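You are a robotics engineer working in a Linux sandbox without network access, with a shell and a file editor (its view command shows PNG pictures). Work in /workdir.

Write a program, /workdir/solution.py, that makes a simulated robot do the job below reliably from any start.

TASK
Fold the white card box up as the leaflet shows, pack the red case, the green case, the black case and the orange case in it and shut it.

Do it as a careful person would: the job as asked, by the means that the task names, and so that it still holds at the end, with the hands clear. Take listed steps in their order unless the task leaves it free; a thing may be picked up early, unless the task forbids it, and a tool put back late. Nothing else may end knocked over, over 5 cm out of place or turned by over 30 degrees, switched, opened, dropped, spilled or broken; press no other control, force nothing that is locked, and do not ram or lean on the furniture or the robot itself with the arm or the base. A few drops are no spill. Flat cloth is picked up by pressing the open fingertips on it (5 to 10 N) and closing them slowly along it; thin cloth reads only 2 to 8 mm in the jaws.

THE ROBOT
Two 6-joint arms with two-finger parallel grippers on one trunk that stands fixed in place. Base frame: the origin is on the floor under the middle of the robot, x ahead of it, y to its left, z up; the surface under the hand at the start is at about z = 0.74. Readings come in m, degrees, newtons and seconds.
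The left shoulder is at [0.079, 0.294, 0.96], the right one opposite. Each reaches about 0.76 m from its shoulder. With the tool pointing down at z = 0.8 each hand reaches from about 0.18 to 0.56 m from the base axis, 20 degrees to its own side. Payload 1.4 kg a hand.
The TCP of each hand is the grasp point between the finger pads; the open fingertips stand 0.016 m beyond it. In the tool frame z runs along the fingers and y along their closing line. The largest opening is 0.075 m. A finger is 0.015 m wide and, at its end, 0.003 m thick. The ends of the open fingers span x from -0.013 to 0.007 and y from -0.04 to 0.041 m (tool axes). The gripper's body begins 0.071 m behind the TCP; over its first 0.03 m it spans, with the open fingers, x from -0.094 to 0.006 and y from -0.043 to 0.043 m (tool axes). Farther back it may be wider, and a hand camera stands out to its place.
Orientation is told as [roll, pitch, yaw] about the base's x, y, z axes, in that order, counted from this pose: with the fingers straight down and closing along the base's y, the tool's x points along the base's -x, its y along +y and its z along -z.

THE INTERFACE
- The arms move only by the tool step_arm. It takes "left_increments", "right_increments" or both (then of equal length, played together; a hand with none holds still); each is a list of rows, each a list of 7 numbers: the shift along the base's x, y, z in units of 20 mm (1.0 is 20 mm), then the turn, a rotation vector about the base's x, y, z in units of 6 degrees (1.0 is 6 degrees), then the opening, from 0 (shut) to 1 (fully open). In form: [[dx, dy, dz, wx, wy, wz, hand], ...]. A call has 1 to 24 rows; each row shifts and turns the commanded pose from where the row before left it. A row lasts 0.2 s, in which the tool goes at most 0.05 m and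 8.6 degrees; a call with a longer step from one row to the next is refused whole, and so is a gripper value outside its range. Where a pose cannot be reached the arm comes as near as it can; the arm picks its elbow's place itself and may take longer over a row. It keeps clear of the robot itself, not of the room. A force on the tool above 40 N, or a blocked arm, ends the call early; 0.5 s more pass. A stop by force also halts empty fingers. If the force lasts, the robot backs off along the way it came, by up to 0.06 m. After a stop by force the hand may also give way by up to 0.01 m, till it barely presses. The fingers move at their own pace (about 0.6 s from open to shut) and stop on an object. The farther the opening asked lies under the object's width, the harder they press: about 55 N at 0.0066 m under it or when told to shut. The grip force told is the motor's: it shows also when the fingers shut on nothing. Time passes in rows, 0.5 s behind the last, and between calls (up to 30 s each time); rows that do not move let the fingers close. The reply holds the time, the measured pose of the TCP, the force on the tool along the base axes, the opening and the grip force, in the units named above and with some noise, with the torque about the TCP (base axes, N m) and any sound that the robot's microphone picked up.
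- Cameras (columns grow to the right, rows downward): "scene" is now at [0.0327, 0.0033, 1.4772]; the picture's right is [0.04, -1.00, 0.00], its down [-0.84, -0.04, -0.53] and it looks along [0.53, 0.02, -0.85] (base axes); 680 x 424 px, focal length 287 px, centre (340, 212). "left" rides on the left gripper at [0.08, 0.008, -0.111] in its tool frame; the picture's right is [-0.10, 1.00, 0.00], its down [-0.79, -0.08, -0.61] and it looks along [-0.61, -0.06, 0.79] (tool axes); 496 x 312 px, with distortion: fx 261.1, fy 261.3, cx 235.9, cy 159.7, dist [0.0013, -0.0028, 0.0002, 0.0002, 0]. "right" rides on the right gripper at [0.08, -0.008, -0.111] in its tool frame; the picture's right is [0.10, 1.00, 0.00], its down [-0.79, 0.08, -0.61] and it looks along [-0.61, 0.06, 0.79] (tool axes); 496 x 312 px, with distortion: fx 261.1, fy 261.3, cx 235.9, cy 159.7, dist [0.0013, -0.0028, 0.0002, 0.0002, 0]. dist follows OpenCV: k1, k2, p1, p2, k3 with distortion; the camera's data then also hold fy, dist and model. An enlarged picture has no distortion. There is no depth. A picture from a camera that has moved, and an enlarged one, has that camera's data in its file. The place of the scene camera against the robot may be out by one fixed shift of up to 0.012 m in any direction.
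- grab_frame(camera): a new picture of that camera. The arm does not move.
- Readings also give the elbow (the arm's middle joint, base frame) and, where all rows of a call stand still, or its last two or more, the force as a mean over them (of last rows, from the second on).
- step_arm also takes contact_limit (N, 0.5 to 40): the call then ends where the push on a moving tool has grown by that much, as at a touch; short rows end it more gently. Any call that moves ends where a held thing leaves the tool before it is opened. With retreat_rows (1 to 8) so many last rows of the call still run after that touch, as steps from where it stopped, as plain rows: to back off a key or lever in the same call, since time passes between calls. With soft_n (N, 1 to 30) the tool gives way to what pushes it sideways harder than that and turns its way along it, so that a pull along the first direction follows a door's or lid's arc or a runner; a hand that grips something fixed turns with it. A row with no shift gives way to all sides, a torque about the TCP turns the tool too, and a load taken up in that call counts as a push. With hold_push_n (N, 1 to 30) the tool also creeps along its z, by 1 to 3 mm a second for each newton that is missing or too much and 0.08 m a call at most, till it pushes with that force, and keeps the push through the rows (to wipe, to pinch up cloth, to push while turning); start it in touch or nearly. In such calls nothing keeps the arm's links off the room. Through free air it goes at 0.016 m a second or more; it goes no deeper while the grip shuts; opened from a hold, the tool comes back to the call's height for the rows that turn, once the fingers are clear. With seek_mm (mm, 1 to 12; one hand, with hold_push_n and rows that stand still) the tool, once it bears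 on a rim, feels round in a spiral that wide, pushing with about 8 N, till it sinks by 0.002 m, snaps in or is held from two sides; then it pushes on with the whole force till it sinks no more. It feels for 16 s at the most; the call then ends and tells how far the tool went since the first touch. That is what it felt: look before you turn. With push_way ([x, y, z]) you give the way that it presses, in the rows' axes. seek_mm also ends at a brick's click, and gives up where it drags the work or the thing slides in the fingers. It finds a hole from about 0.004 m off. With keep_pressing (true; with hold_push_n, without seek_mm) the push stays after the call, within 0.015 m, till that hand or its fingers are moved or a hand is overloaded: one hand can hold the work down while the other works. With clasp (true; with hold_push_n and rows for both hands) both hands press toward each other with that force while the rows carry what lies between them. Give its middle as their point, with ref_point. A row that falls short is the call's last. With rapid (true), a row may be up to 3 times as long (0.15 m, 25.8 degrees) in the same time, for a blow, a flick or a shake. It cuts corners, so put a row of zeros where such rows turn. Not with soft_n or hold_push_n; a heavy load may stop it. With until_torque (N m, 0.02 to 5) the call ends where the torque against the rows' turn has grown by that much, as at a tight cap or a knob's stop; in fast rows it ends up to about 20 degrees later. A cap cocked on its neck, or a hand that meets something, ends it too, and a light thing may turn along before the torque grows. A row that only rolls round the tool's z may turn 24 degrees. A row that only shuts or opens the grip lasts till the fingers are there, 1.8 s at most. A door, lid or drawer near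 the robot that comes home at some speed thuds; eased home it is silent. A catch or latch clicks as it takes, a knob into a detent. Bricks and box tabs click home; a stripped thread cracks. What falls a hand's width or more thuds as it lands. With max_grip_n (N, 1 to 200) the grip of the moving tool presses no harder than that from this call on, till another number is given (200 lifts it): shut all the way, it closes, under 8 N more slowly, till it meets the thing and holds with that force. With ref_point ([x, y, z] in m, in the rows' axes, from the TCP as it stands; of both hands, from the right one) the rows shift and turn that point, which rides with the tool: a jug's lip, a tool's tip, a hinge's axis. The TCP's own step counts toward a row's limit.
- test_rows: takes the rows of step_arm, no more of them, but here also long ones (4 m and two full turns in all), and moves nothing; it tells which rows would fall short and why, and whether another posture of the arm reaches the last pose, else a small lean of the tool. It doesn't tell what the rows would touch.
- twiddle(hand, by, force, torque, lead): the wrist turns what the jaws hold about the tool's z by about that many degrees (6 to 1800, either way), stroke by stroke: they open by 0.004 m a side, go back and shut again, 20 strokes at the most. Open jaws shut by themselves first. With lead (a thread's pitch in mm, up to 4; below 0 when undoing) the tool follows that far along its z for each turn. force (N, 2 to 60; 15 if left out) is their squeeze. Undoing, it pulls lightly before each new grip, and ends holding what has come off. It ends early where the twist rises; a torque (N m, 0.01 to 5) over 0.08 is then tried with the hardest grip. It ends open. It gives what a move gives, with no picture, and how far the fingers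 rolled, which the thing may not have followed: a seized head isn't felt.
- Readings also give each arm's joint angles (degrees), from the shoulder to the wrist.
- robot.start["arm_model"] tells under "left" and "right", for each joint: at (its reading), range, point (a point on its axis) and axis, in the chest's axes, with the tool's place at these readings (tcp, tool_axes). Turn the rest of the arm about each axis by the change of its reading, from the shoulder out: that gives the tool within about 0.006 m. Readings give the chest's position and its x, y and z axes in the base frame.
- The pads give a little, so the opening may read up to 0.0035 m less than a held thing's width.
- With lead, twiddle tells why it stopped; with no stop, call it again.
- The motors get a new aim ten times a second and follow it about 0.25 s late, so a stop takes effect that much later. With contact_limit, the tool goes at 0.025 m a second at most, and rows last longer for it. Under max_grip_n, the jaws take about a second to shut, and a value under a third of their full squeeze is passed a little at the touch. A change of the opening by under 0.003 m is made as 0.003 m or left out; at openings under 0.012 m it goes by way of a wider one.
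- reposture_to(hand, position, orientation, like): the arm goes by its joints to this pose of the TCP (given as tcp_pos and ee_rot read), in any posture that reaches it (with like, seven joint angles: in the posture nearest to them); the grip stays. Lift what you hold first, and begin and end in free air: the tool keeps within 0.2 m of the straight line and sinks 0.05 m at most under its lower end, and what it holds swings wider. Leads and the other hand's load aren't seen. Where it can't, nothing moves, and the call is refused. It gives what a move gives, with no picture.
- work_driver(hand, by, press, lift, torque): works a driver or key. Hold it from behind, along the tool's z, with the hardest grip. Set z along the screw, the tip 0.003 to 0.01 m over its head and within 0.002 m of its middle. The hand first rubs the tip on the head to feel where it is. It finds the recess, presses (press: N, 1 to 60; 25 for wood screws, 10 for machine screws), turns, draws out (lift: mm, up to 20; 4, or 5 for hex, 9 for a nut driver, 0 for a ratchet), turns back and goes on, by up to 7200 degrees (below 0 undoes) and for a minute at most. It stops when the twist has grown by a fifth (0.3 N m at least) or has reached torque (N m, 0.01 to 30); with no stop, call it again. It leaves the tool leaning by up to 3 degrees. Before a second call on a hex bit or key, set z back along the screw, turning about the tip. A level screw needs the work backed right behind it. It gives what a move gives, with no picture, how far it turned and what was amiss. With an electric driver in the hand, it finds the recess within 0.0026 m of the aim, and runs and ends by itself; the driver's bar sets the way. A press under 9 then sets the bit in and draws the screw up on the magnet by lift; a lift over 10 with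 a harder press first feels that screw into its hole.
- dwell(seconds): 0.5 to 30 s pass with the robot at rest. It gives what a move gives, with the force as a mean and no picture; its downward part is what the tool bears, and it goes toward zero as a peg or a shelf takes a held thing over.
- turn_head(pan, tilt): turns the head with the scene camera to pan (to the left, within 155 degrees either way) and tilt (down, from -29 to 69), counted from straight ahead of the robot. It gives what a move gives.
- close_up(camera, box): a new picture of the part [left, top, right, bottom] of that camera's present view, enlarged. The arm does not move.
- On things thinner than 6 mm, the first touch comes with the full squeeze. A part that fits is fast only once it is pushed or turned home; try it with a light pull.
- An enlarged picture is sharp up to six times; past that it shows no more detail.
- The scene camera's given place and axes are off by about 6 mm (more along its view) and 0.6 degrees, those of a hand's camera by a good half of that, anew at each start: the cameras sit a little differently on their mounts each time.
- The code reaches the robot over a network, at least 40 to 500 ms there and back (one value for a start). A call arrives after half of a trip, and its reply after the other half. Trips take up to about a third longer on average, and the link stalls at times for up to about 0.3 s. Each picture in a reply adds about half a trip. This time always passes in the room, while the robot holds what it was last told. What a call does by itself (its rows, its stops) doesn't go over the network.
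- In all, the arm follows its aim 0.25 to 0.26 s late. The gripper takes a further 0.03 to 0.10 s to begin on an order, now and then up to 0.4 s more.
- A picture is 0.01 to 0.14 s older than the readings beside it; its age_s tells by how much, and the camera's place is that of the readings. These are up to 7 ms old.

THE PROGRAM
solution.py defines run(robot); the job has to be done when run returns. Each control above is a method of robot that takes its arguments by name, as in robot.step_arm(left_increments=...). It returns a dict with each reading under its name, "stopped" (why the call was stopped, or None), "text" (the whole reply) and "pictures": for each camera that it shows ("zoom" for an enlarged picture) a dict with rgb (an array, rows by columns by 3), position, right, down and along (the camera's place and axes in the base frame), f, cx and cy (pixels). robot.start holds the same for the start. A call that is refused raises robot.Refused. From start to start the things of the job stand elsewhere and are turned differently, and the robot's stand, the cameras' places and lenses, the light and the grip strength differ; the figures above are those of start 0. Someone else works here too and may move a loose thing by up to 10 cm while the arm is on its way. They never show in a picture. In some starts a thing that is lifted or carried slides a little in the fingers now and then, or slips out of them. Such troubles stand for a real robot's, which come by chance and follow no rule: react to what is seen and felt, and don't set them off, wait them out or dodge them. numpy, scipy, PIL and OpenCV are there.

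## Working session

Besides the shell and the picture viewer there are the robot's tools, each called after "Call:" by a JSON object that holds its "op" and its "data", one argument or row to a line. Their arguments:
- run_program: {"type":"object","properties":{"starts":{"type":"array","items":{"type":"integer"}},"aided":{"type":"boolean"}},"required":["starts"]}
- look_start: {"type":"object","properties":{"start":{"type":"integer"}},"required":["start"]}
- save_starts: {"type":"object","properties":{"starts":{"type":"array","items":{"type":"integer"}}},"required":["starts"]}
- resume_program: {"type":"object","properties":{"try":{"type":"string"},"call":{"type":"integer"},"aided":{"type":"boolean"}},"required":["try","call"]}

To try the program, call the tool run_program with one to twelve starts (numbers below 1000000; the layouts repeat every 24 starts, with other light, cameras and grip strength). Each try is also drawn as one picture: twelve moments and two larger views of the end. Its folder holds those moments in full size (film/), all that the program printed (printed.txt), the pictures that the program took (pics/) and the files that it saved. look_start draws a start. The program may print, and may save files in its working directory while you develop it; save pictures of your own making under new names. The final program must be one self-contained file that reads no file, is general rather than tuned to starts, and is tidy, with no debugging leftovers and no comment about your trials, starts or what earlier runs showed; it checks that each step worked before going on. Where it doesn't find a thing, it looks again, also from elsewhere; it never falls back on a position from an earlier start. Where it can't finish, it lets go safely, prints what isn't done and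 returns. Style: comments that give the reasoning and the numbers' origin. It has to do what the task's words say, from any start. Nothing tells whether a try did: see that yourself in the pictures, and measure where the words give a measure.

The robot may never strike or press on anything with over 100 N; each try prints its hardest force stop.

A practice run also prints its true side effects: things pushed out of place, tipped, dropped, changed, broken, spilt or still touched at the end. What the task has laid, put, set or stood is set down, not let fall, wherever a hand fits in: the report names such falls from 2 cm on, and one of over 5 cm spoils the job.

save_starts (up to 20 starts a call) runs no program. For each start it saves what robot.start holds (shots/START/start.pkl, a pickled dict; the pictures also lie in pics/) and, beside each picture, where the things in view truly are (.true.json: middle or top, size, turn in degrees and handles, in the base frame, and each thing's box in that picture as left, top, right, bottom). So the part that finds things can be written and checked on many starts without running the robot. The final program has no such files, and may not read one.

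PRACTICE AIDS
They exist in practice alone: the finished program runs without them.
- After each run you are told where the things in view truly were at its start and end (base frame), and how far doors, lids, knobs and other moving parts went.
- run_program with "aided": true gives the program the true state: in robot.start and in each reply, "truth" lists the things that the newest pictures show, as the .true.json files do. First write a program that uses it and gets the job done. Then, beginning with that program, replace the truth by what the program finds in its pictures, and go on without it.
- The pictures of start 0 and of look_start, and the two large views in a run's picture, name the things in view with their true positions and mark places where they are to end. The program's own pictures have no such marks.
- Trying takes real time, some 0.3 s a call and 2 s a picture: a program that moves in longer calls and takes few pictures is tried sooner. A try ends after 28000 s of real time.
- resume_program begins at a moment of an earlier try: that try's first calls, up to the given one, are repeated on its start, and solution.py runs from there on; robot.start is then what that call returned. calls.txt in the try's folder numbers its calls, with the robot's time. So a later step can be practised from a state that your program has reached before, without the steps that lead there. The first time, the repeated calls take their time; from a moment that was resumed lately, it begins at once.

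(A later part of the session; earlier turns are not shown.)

```bash
cd /workdir && cat src/k_wall.py
```

```text
# ---------------------------------------------------------------- the front wall

class Roller(Ears):
    """The front wall is kinked at its top, rolled over the ears, and pressed till its tabs click."""

    def kink(self, plan):
        """Stand the wall up, pinch it just above its top crease, and lay it back with that part kept upright."""
        crease, hand = plan.tool, plan.tool.hand

        def held(wall, tilt, gap=0.0, push=(0, 0)):
            return crease.at(0.046 * np.cos(rad(wall)) + gap / 2, 0.046 * np.sin(rad(wall)) + CARD / 2, push, tilt, gap)

        self.take_hold(plan)
        start = self.loosen(crease)
        depth = min(crease.length * np.sin(rad(start)), 0.016)
        self.reach_edge(crease, start, depth)
        self.move({hand: [crease.edge(angle, max(depth, deeper), crease.lift * np.interp(angle, [10, 60], [1.8, 0.3]))
                          for angle, deeper in zip(np.linspace(start, 78, 6), np.linspace(depth, 0.012, 6))]}, step=0.004)
        self.trace(crease); self.peek('front wall')  #dev
        self.move({hand: [held(78, 9, 0.02, (-1, 0)), held(78, 9, 0.02, (-1, 0)), held(78, 9)]}, step=0.006, max_grip_n=30, rest=3)
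        self.trace(crease); self.peek('front wall')  #dev
        if self.arm[hand].gap < 0.001:
            raise Trouble("the fingers missed the front wall")
        self.move({hand: [held(55, -5), held(30, -12), held(8, -17, 0, (0, -2))]}, step=0.004, spin=3.0, rest=1)
        self.trace(crease); self.peek('front wall')  #dev
        self.move({hand: [held(20, -10), held(33, 0)]}, step=0.004, spin=3.0)
        self.move({hand: held(33, 0, 0.03)}, rest=2)
        self.move({hand: self.arm[hand].goal.moved(0, 0, 0.06)})
        self.let_go(other(hand))

    def plan_roll(self, name):
        spots, force, _ = fold_recipe(name)
        points, tools = self.obstacles(family(name) + family("left side") + family("right side")), []
        for hand, flip, (lean, along) in product(HANDS, (1, -1), ((0, 0), (0, 0.02), (0, -0.02), (12, 0), (-12, 0))):
            roll = Roll(self.box, name, hand, flip, lean, along)
            work = roll.ways(Roll.OVER)[::2]
            margin = min(self.room(hand, work + roll.ways(Roll.HOME)[-1:], points), 0.012)
            for options in self.helps(roll) if margin > 0 else ():
                margin = min(margin, max((option[0] for option in options), default=0))
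            if margin > 0:
                tools.append((margin * (1 - abs(lean) / 60 - 2 * abs(along)), roll, work))
        return self.team_up(tools, lambda hand: self.holds(hand, spots, force))

    def roll(self, plan):
        """The outer finger stands the wall up, then the inner one rolls its upper part down over the ears."""
        roll, hand, helper = plan.tool, plan.tool.hand, other(plan.tool.hand)
        *sides, top = self.helps(roll)
        self.take_hold(plan)
        self.move({hand: roll.ways(Roll.OVER)}, step=0.005)
        self.trace(roll); self.peek('front wall')  #dev
        self.angles.update(Roll.HALF_WAY)
        self.let_go(helper)
        for _ in range(3):
            for options in sides:
                away, pressing = self.reach(options)[1]
                self.move({helper: pressing}, step=0.005, rest=1)
                self.move({helper: away}, step=0.006)
            self.trace(roll); self.peek('front wall')  #dev
            self.park([helper])
            self.move({hand: roll.ways(Roll.UPRIGHT)}, step=0.003, max_grip_n=200)
            self.trace(roll); self.peek('front wall')  #dev
            self.move({hand: roll.ways(Roll.HOME)}, step=0.004)
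            self.trace(roll); self.peek('front wall')  #dev
            if roll.finger(self.arm[hand])[1] < 0.015:
                break
            # An ear has been dragged under the inner wall; easing off lets the next presses free it.
            self.move({hand: roll.ways(Roll.EASED)}, step=0.005)
        else:
            raise Trouble("the inner wall doesn't go down")
        self.lock(roll, top)

    def seat_tabs(self, plan):
        """A wall that stays up but hasn't clicked is taken between the fingers and pressed once more."""
        roll, hand = plan.tool, plan.tool.hand
        ways = roll.ways(Roll.ASTRIDE + Roll.HOME[-1:])
        self.fly({hand: ways[0]})
        self.settle([hand])
        self.check_box()
        self.move({hand: ways[1:]}, step=0.006, max_grip_n=200)
        self.lock(roll, list(self.helps(roll))[-1])

    def lock(self, roll, presses):
        """One hand pinches the doubled wall; the other presses on its top, harder and harder, till the tabs click."""
        hand = roll.hand
        self.clicked = False
        self.move({hand: roll.ways(Roll.PINCH)}, rest=4, step=0.005)
        self.trace(roll); self.peek('front wall')  #dev
        self.angles.update(LOCKED)
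        # The wall is 9 mm thick: the grip eases to about 10 N so that the inner wall can sink.
        self.move({hand: Way(gap=0.0075, push=(0, 0, -2))}, rest=2)
        helper, (_, way) = self.reach(presses)
        self.settle([helper])
        self.move({helper: way.moved(0, 0, 0)}, step=0.005)
        for force in (10, 16, 21, 25, 28, 31):      # a push fit takes up to about 25 N
            self.move({helper: Way(push=(0, 0, -force))}, rest=2)
            log('   press', force, (self.box.local(self.arm[helper].pose()[0]) * 1000).round(), self.clicked); self.peek('front wall')  #dev
            if self.clicked:
                break
        self.move({hand: Way(gap=0.03)}, rest=3)
        self.let_go(helper)
        self.move({hand: Way(gap=GAP)}, rest=1)

    def helps(self, roll):
        """Options (score, hand, waypoints) for the other hand's three presses: on each side, then on the wall's top."""
        for name in SIDES:
            yield list(self.side_presses(other(roll.hand), name, self.balls(roll.hand, *roll.ways(Roll.OVER[-1:] + Roll.EASED))))
        yield list(self.top_presses(other(roll.hand), self.balls(roll.hand, *roll.ways(Roll.PINCH))))

    def side_presses(self, hand, name, there):
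        """A side wall is pushed upright for a moment, so that its ear slips under the wall's top."""
        points = self.obstacles([name], Roll.HALF_WAY)
        for flip, lean, along in product((1, -1), range(-30, 31, 10), (0, 0.015, 0.03)):
            crease = Crease(self.box, name, hand, flip, lean, -np.sign(PANELS[name][1][1]) * along)
            ways = [crease.at(0.026, 0.028, (0, 0), 5, 0.04), crease.at(0.001, 0.028, (-2.2, 0), 0, 0.03)]
            margin = min(self.room(hand, ways, points), 0.008)
            if margin > 0:
                yield 0.012 + min(margin, apart(self.balls(hand, *ways), there)) - 0.05 * along - 2e-5 * abs(lean), hand, ways

    def top_presses(self, hand, there):
        """Shut fingers lean over the floor, with their sloping edge across the wall's top, as level as it may be."""
        for v, yaw, pitch, roll in product((-0.07, -0.055, -0.04, 0.04, 0.055, 0.07), range(-30, 31, 15), (20, 28, 36), range(-20, 21, 10)):
            R = self.box.R @ from_angles(roll, pitch, yaw)
            way = Way(self.box(-0.055, v, 0.048) - R @ [-0.014, 0, -0.008], R, 0.0, (0, 0, -20))
            margin = min(self.room(hand, [way.moved(0, 0, 0)]), 0.01)
            if margin > 0:
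                margin += min(apart(self.balls(hand, way.moved(0, 0, 0)), there), 0.015)
                yield margin - 1e-4 * abs(roll) - 3e-4 * (36 - pitch) - 0.05 * abs(v), hand, [way.moved(0, 0, 0.012), way]

    def paddles(self, hand):
        """Holds with the end of the shut fingers' sloping edge on the top of the front wall."""
        for v, yaw, pitch, roll in product((-0.05, -0.025, 0, 0.025, 0.05), range(150, 211, 15), (28, 36), (-15, 0, 15)):
            R = self.box.R @ from_angles(roll, pitch, yaw)
            way = Way(self.box(-0.051, v, 0.046) - R @ [-0.006, 0, 0], R, 0.0, self.box.R @ [3.5, 0, -24])
            yield min(self.room(hand, [way]) - 0.002, self.on_table(way.p)), 1e-4 * (abs(roll) + 0.3 * abs(yaw - 180)) + 0.2 * abs(v), way


class Roll(Crease):
    """The fingers astride the front wall."""

    # r and z (mm) of the inner fingertip, the hand's tilt, opening (mm), push outward and upward
    OVER = [(72, 50, 20, 44, 0, 0), (53, 53, 20, 44, -0.5, 0), (33, 61, 20, 44, -1.4, 0), (12, 65, 20, 44, -2, -1.2),
            (-9, 61, 20, 44, -2, -3), (-24, 54, 20, 43, -1.5, -6)]
    UPRIGHT = [(-31, 51, 15, 33, -2, -6)]
    EASED = [(-27, 55, 20, 42, -2, -5)]
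    HOME = [(-30, 36, 8, 31, -0.5, -7.5), (-27, 25, 0, 30, 1, -6.5), (-31, 13, 0, 33, 0.5, -6), (-31, 3, 0, 33, 0, -4)]
    ASTRIDE = [(-31, 56, 0, 46, 0, 0), (-31, 20, 0, 44, 0, 0)]
    PINCH = [(-4, 3, 0, 0, 0, -2)]
    HALF_WAY = {"front wall": 78, "wall top": 66, "inner wall": 19}   # the wall's angles at the end of OVER

    def ways(self, table):
        return [self.at((r + gap * np.cos(rad(tilt))) / 1000, (z - gap * np.sin(rad(tilt))) / 1000, push, tilt, gap / 1000)
                for r, z, tilt, gap, *push in table]
```

```bash
cd /workdir && cat src/n_job.py; cat final.sh; cat mk.sh
```

```text
# ---------------------------------------------------------------- the job

# The leaflet's steps, each with the angle at which its panel must rest before the next one works.
FOLDS = {"left side": 62, "right side": 62, "left front ear": 66, "right front ear": 66, "left back ear": 85, "right back ear": 85,
         "wall top": 25, "front wall": 80, "right wing": 87, "left wing": 87, "flap": 33}
WALL = ("front wall", "wall top", "inner wall")
# Yaw, pitch, roll and height of the left hand for views of the blank: every wrist joint gets turned.
LOOKS = [(-30, -10, 0, .10), (0, -5, 22, .12), (20, -22, -10, .11), (-45, -25, -15, .13),
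         (-85, -10, 0, .11), (-70, -5, 25, .13), (-40, 12, 0, .12)]


class Job(Carrier):
    """Look, do the first step that is still undone, and look again."""

    def __init__(self, robot):
        super().__init__(robot)
        self.tries = Counter()
        self.loose = set()      # panels that have been worked on and may stand at any angle
        self.last = None        # the step whose outcome has yet to be seen

    def views(self):
        """The head's view of the table; then, while something is missing, the hands' views from above it."""
        yield self.overview
        yield self.look("scene")
        for hand in HANDS:
            self.fly({hand: Way((0.33, 0.2 * SIDE[hand], 0.95), from_angles(0, 10, 0), GAP)})
            view = self.look(hand)
            self.park()
            yield view

    def look_at_blank(self, hand):
        """Views of the flat blank from several poses of a hand, and of its fingertips."""
        s, middle, shots, tips = SIDE[hand], self.box(0.03, 0, 0), [], []
        for yaw, pitch, roll, height in LOOKS:
            R = from_angles(s * roll, pitch, s * yaw)
            sight = R @ self.mount[hand][1] @ unit([0, -0.2, 1])
            way = Way(middle + sight * (height + 0.12) / sight[2] - R @ self.mount[hand][0], R, GAP)
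            shifts = [k * 0.02 * unit([*direction, 0]) for k in range(7) for direction in ((0.06, 0.3 * s) - way.p[:2], (1, 0))]
            way = next((w for w in map(way.moved, shifts) if self.room(hand, [w], self.obstacles()) > 0.012), None)
            paths = way and self.flight({hand: way}, tries=2)
            if paths:
                self.travel(paths)
                view = fit_camera(self.look(hand), self.box)
                if view:
                    shots.append((hand, self.arm[hand].q, view))
                    found = self.see_fingertips(hand, view, self.box) if len(tips) < 3 else None
                    tips += [] if found is None else [found]
        self.park()
        return shots, tips

    def level_head(self):
        """The blank's size and shape in the picture tell the head camera's true height and tilt."""
        self.scene_error = np.zeros(6)
        box = search_box(self.look("scene"), self.angles)
        view = self.look_at(box(extent(self.angles)), 12)
        fitted = fit_camera(view, Sight(view).fit(box, [self.angles], [])[0])
        if fitted:
            self.scene_error = np.r_[0, 0, fitted.place[2] - view.place[2], turn_vector(fitted.axes @ view.axes.T)]

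    def calibrate(self):
        """The blank's known outline serves as a target for all three cameras, and so for both arms."""
        self.robot.turn_head(pan=0, tilt=60)
        self.walls = table_ends(self.look("scene"))
        self.park()
        for _ in range(3):
            self.level_head()
            self.look("scene")
            self.see_box()
            self.around = Surroundings(self.overview, self.box, self.angles, [])
            outline = self.box(extent(self.angles))
            scene = self.look_at(outline, 10)
            (left, left_tips), (right, right_tips) = map(self.look_at_blank, HANDS)
            before, after = fit_camera(scene, self.box), fit_camera(self.look_at(outline, 10), self.box)
            if before and after and abs(after.pixel(outline) - before.pixel(outline)).max() < 2 and min(len(left), len(right)) >= 3:
                self.box = self.solve_calibration(left + right, {"left": left_tips, "right": right_tips}, scene, before, self.box)
                self.walls = table_ends(self.look("scene"))
                return
        raise Trouble("the hands get no steady view of the blank")

    def guesses(self):
        """The angles as they were, and what the last step may have made of them."""
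        changes = []
        if self.last in ("wall top", "front wall", "tabs"):
            changes = [dict(zip(WALL, a)) for a in ((6, 0, 0), (25, 10, 3), (45, 5, 0), (25, 45, 5), (40, 55, 25), (54, 75, 45), (62, 55, 38), (75, 70, 25))]
            changes = [{**change, **dict.fromkeys(SIDES, min(76, *(self.angles[name] for name in SIDES)))} for change in changes] + [LOCKED]
        elif self.last == "lid":
            changes = [{"back wall": wall, "lid": lid, "flap": 85 if wall + lid > 150 else min(self.angles["flap"], 60)}
                       for wall, lid in ((0, 0), (25, 0), (46, 0), (46, 30), (50, 45), (70, 55), (85, 70), (88, 82), (88, 93))]
        elif self.last in PANELS:
            changes = [{self.last: angle} for angle in range(0, 111, 12)]
        return [self.angles] + [{**self.angles, **change} for change in changes]

    def see_box(self):
        guesses, box, views = self.guesses(), self.box, self.views()
        for attempt in range(5):
            if box is not None:
                sight = Sight(self.look_at(box(np.vstack([extent(guess) for guess in guesses])), 12))
                box, angles = sight.fit(box, guesses, sorted(self.loose))
                showing, beyond = sight.misfit(box, angles)
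                keep(self, sight.view, box, angles, showing, beyond)  #dev
                if showing < 1.0 and beyond < 4 and sight.view.inside(sight.view.pixel(box(extent(angles))), 0).all():
                    self.note_box(box)
                    self.angles, self.last = angles, None
                    return
            view = next(views, None)
            if view is None:
                break
            box = search_box(view, self.angles if box is None else angles)
        raise Trouble("the box is not to be seen")

    def case_at(self, name, point):
        """A close look at a patch of the case's colour."""
        on_card = distances(point, self.box(footprint(self.angles)))[0] < 0.02 and abs(self.box.local(point)[1]) < 0.08
        flat, standing = (Case(*point[:2], 0, CARD * on_card, way) for way in (False, True))
        view = self.look_at(flat.corners, 12)
        return fit_case(view, name, flat) or fit_case(view, name, standing)

    def see_case(self, name):
        known = self.cases.pop(name, None)
        for view in self.views():
            seen, points = known, search_case(view, name, self.around.front)
            if known and distances(known.origin, points)[0] > 0.005:
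                seen = see_again(self.look_at(known.corners, 12), name, known, 0.65)
            for point in points:
                seen = seen or self.case_at(name, point)
            if seen:
                self.cases[name] = seen
                return
        raise Trouble(f"the {name} case is not to be seen")

    def survey(self):
        self.park()
        self.look("scene")
        self.see_box()
        if self.angles["front wall"] > FOLDS["front wall"]:
            self.angles.update(LOCKED)
            self.loose -= LOCKED.keys()
        if self.tries["lid"] == 0:
            for name in SHARES:
                self.see_case(name)
        self.around = Surroundings(self.overview, self.box, self.angles, self.cases.values())

    def undone(self):
        """The steps that are left, in order. After two tries a panel may rest 8 degrees short."""
        if self.angles["back wall"] + self.angles["lid"] >= 175:
            return []
        folds = [name for name, angle in FOLDS.items() if self.angles[name] < angle - 8 * (self.tries[name] >= 2 and name not in WALL)]
        if "front wall" not in folds and not self.clicked and self.tries["tabs"] < 3:
            folds.insert(0, "tabs")
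        return folds * (self.tries["lid"] == 0) + self.unpacked() + ["lid"]

    def methods(self, step):
        """How a step is planned, and how it is done."""
        if step == "wall top":
            return lambda _: self.plan_fold("front wall"), self.kink
        if step in ("front wall", "tabs"):
            return lambda _: self.plan_roll("front wall"), self.seat_tabs if step == "tabs" else self.roll
        if step == "lid":
            return self.plan_lid, self.close_lid
        return (self.plan_ear, self.fold_ear) if "ear" in step else (self.plan_fold, self.fold)

    def stations(self):
        """Where the box is best worked on: lengthwise for sides and ears, then crosswise with its lid to the left."""
        lengthwise = Frame(0.41, 0, 0) if abs(self.box.yaw) < np.pi / 2 else Frame(0.43, 0, np.pi)
        return lengthwise, Frame(np.clip(self.around.front + 0.15, 0.36, 0.42), 0.02, np.pi / 2)

    def places(self, step):
        """Places for the box, the best first. Its present one wins if it is nearly as good."""
        lengthwise, crosswise = self.stations()
        if step in ("wall top", "front wall", "tabs", "lid"):
            best = crosswise
        elif self.tries["wall top"] == 0 and max(self.angles[name] for name in SIDES) > 55:
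            best = lengthwise
        else:
            best = self.box
        grid = [Frame(f.x + dx, f.y + dy, f.yaw + rad(spin)) for f in (lengthwise, crosswise)
                for dx, dy, spin in product(np.arange(-0.06, 0.13, 0.02), np.arange(-0.09, 0.1, 0.03), (0, 12, -12, 25, -25))]
        places = [(best.distance(place), place) for place in grid if place.distance(self.box) > 0.015]
        for _, place in sorted(places + [(best.distance(self.box) - 0.035, self.box)], key=lambda option: option[0]):
            if place is self.box or self.clearance(place) > 0.02:
                yield place

    def plan_step(self, step):
        """The step, its plan, and how to bring the box to the place for it (None if it is there)."""
        here = self.box
        steps = [name for name in self.undone() if name in SIDES] if step in SIDES else [step]
        for place in list(self.places(step))[:200]:
            for step in steps:
                self.box, self.wary = place, 0.003 * (place is not here)
                try:
                    plan = self.methods(step)[0](step)
                    self.box, self.wary = here, 0.0
                    return step, plan, None if place is here else self.plan_carry(place)
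                except Trouble:
                    continue
                finally:
                    self.box, self.wary = here, 0.0
        raise Trouble(f"there is no place where the hands get at the {step}")

    def advance(self, step):
        """One action toward a step: clear a case away, slide the box, or do the step itself."""
        if step in SHARES:
            self.tries[step] += 1
            return self.pack(step)
        if step == "lid" and self.angles["back wall"] + self.angles["lid"] > 158:
            self.tries[step] += 1
            self.last = step
            return self.press_lid()
        step, plan, carry = self.plan_step(step)
        low = [w.p + s * w.R[:, 1] * w.gap / 2 for w in plan.work for s in (-1, 0, 1)]
        low = np.array([p for p in low if p[2] < TABLE + 0.022]).reshape(-1, 3)
        swept = np.vstack([place(footprint(self.angles)) for place in (carry[2] if carry else [self.box])])
        for name, case in self.cases.items():
            in_the_way = distances(case.origin, low)[0] < 0.048 or distances(case.origin, swept)[0] < (0.04 if carry else 0.018)
            if in_the_way and not (self.packed(name) and self.angles["front wall"] == 90):
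                later = np.vstack([place(footprint({}) * 1.2) for place in self.stations()[bool(self.tries["wall top"]):]])
                return self.set_aside(name, np.vstack([low, swept]), later)
        if carry:
            log('  carry', carry[0], carry[2][-1], len(carry[2]))  #dev
            return self.carry(*carry)
        self.tries[step] += 1
        self.last = step
        self.loose |= set(WALL if step in WALL + ("tabs",) else ("back wall", "lid") if step == "lid" else [step])
        self.methods(step)[1](plan)

    def recover(self):
        """Stop pushing, set down what is held, open the fingers unless they are empty, and draw back."""
        for hand, arm in self.arm.items():
            if arm.goal.p[2] < TABLE + 0.17:
                here, opened = Way(*arm.pose(), 0 if arm.laden else arm.goal.gap), Way(gap=GAP * (arm.gap > 0.001))
                moves = [(here, {})] + [(Way([*here.p[:2], TABLE + 0.008]), {"contact_limit": 6})] * arm.laden + [(opened, {"rest": 2})]
                for way, options in moves + [(None, {})]:
                    with suppress(Trouble):
                        self.move({hand: way or arm.goal.moved(-0.02 * arm.goal.R[:, 2] + [0, 0, 0.01])}, step=0.006, **options)

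    def work(self):
        """Step by step, till all is done. A clean run takes about 25 actions."""
        troubles = 0
        for _ in range(90):
            try:
                self.survey()
                steps = self.undone()
                report(self, steps)  #dev
                if not steps:
                    return
                if self.tries[steps[0]] >= 8:
                    break
                self.advance(steps[0])
            except Trouble as trouble:
                troubles += 1
                if troubles > 15:
                    raise
                print("Trying again:", trouble)
                self.recover()
        raise Trouble("more tries bring no progress")


def run(robot):
    job = Job(robot)
    try:
        job.calibrate()
        job.work()
        print("The box is folded, packed and shut.")
    except Trouble as trouble:
        print(f"Giving up: {trouble}. Not done: {', '.join(job.undone())}.")
        job.recover()
        with suppress(Trouble):
            job.park()
#!/bin/bash
# the finished program: no dev lines
cd /workdir/src; cat [a-w]_*.py | grep -v '#dev' > ../solution.py; cd ..; python3 -m py_compile solution.py; python3 -m pyflakes solution.py 2>/dev/null; grep -nE '\b(log|keep|report|trace|peek)\(' solution.py
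#!/bin/bash
cd /workdir/src; cat [a-w]_*.py z_dev.py $1.py > ../solution.py; python3 -m py_compile ../solution.py
```

```bash
cd /workdir && sed -n 1,24p runs/112_start13/log.txt | cut -c1-220
```

```text
walls {'left': np.float64(0.485000000000001), 'right': np.float64(0.72)}
 s15 (0.3690, 0.0177, 89.5) [ 1.  -0.3 -0.5] [0. 0.] fw=90 wt=90 iw=90 ls=90 lfe=90 lbe=92 rs=90 rfe=90 rbe=90
P14 call 443 t 690 cpu 1: ['tabs'] 0
  plan 0.0291 right {'flip': -1, 'lean': 0}
  check 0.0
     fw r [-8.  6.] miss [-4.  3.  3.] sh 0.0 0.0 push [ 0. -2.] gap 8.5
        peek 14 fw=90 wt=70 iw=110 ls=88 lfe=90 lbe=90 rs=88 rfe=90 rbe=89
   press 10 [-69.  63.  49.] False
        peek 15 fw=90 wt=70 iw=110 ls=88 lfe=90 lbe=90 rs=88 rfe=90 rbe=89
   press 16 [-70.  64.  49.] False
        peek 16 fw=90 wt=70 iw=110 ls=88 lfe=90 lbe=90 rs=88 rfe=90 rbe=89
   press 21 [-68.  65.  48.] False
        peek 17 fw=90 wt=70 iw=110 ls=88 lfe=90 lbe=90 rs=88 rfe=90 rbe=89
   press 25 [-68.  65.  46.] False
        peek 18 fw=90 wt=71 iw=110 ls=88 lfe=90 lbe=90 rs=88 rfe=90 rbe=89
   press 28 [-68.  66.  44.] False
        peek 19 fw=90 wt=71 iw=109 ls=88 lfe=90 lbe=90 rs=88 rfe=90 rbe=89
   press 31 [-68.  66.  44.] False
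        peek 20 fw=90 wt=71 iw=109 ls=88 lfe=90 lbe=90 rs=88 rfe=90 rbe=89
   << 470 step_arm heard: click, click
 s16 (0.3695, 0.0232, 89.6) [ 1.5  0.2 -0.4] [0. 0.] fw=88 wt=90 iw=95 ls=90 lfe=90 lbe=92 rs=90 rfe=90 rbe=91
P15 call 477 t 741 cpu 5: ['right wing'] 0
  plan 0.0282 left {'flip': -1, 'lean': 0}
  check 0.0
```

```bash
cd /workdir && rm -rf src_ctx13 && cp -r src src_ctx13 && ./mk.sh x0 && cat sm.sh && df -h /workdir | tail -1
```

```text
#!/bin/bash
# sm.sh RUN: one line of steps for each start of a batch
for d in /workdir/runs/$1_*; do echo -n "$(basename $d): "; python3 - $d <<'PY'
import sys,re
o=[];last=''
for l in open(sys.argv[1]+'/log.txt'):
    m=re.match(r"P(\d+) call (\d+) t (\d+).*\[(.*)\]",l)
    if m:
        n=m[4].strip("'"); n=''.join(w[0] for w in n.split()) if ' ' in n else n
        o.append(f"{m[1]}:{n or 'DONE t'+m[3]}")
    elif l.startswith('  carry'): o[-1]+='(C)'
    elif l.startswith('  aside'): o[-1]+='(A)'
    elif l.startswith('!!') and 'is folded' not in l: o.append('['+l[3:].strip().replace('Trying again: ','')[:130]+']')
    elif '<<' in l: o.append('<'+l.split('heard')[-1].strip(': \n')[:20]+'>')
    elif l.startswith('STOP'): o.append('L' if 'left the' in l else 'S')
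    elif 'peek' in l: last=l.split(None,2)[-1].strip()
print(' '.join(o),'|',last if 'DONE' in ''.join(o) else '')
PY
done
/dev/vda        252G  6.2G   75G   8% /
```

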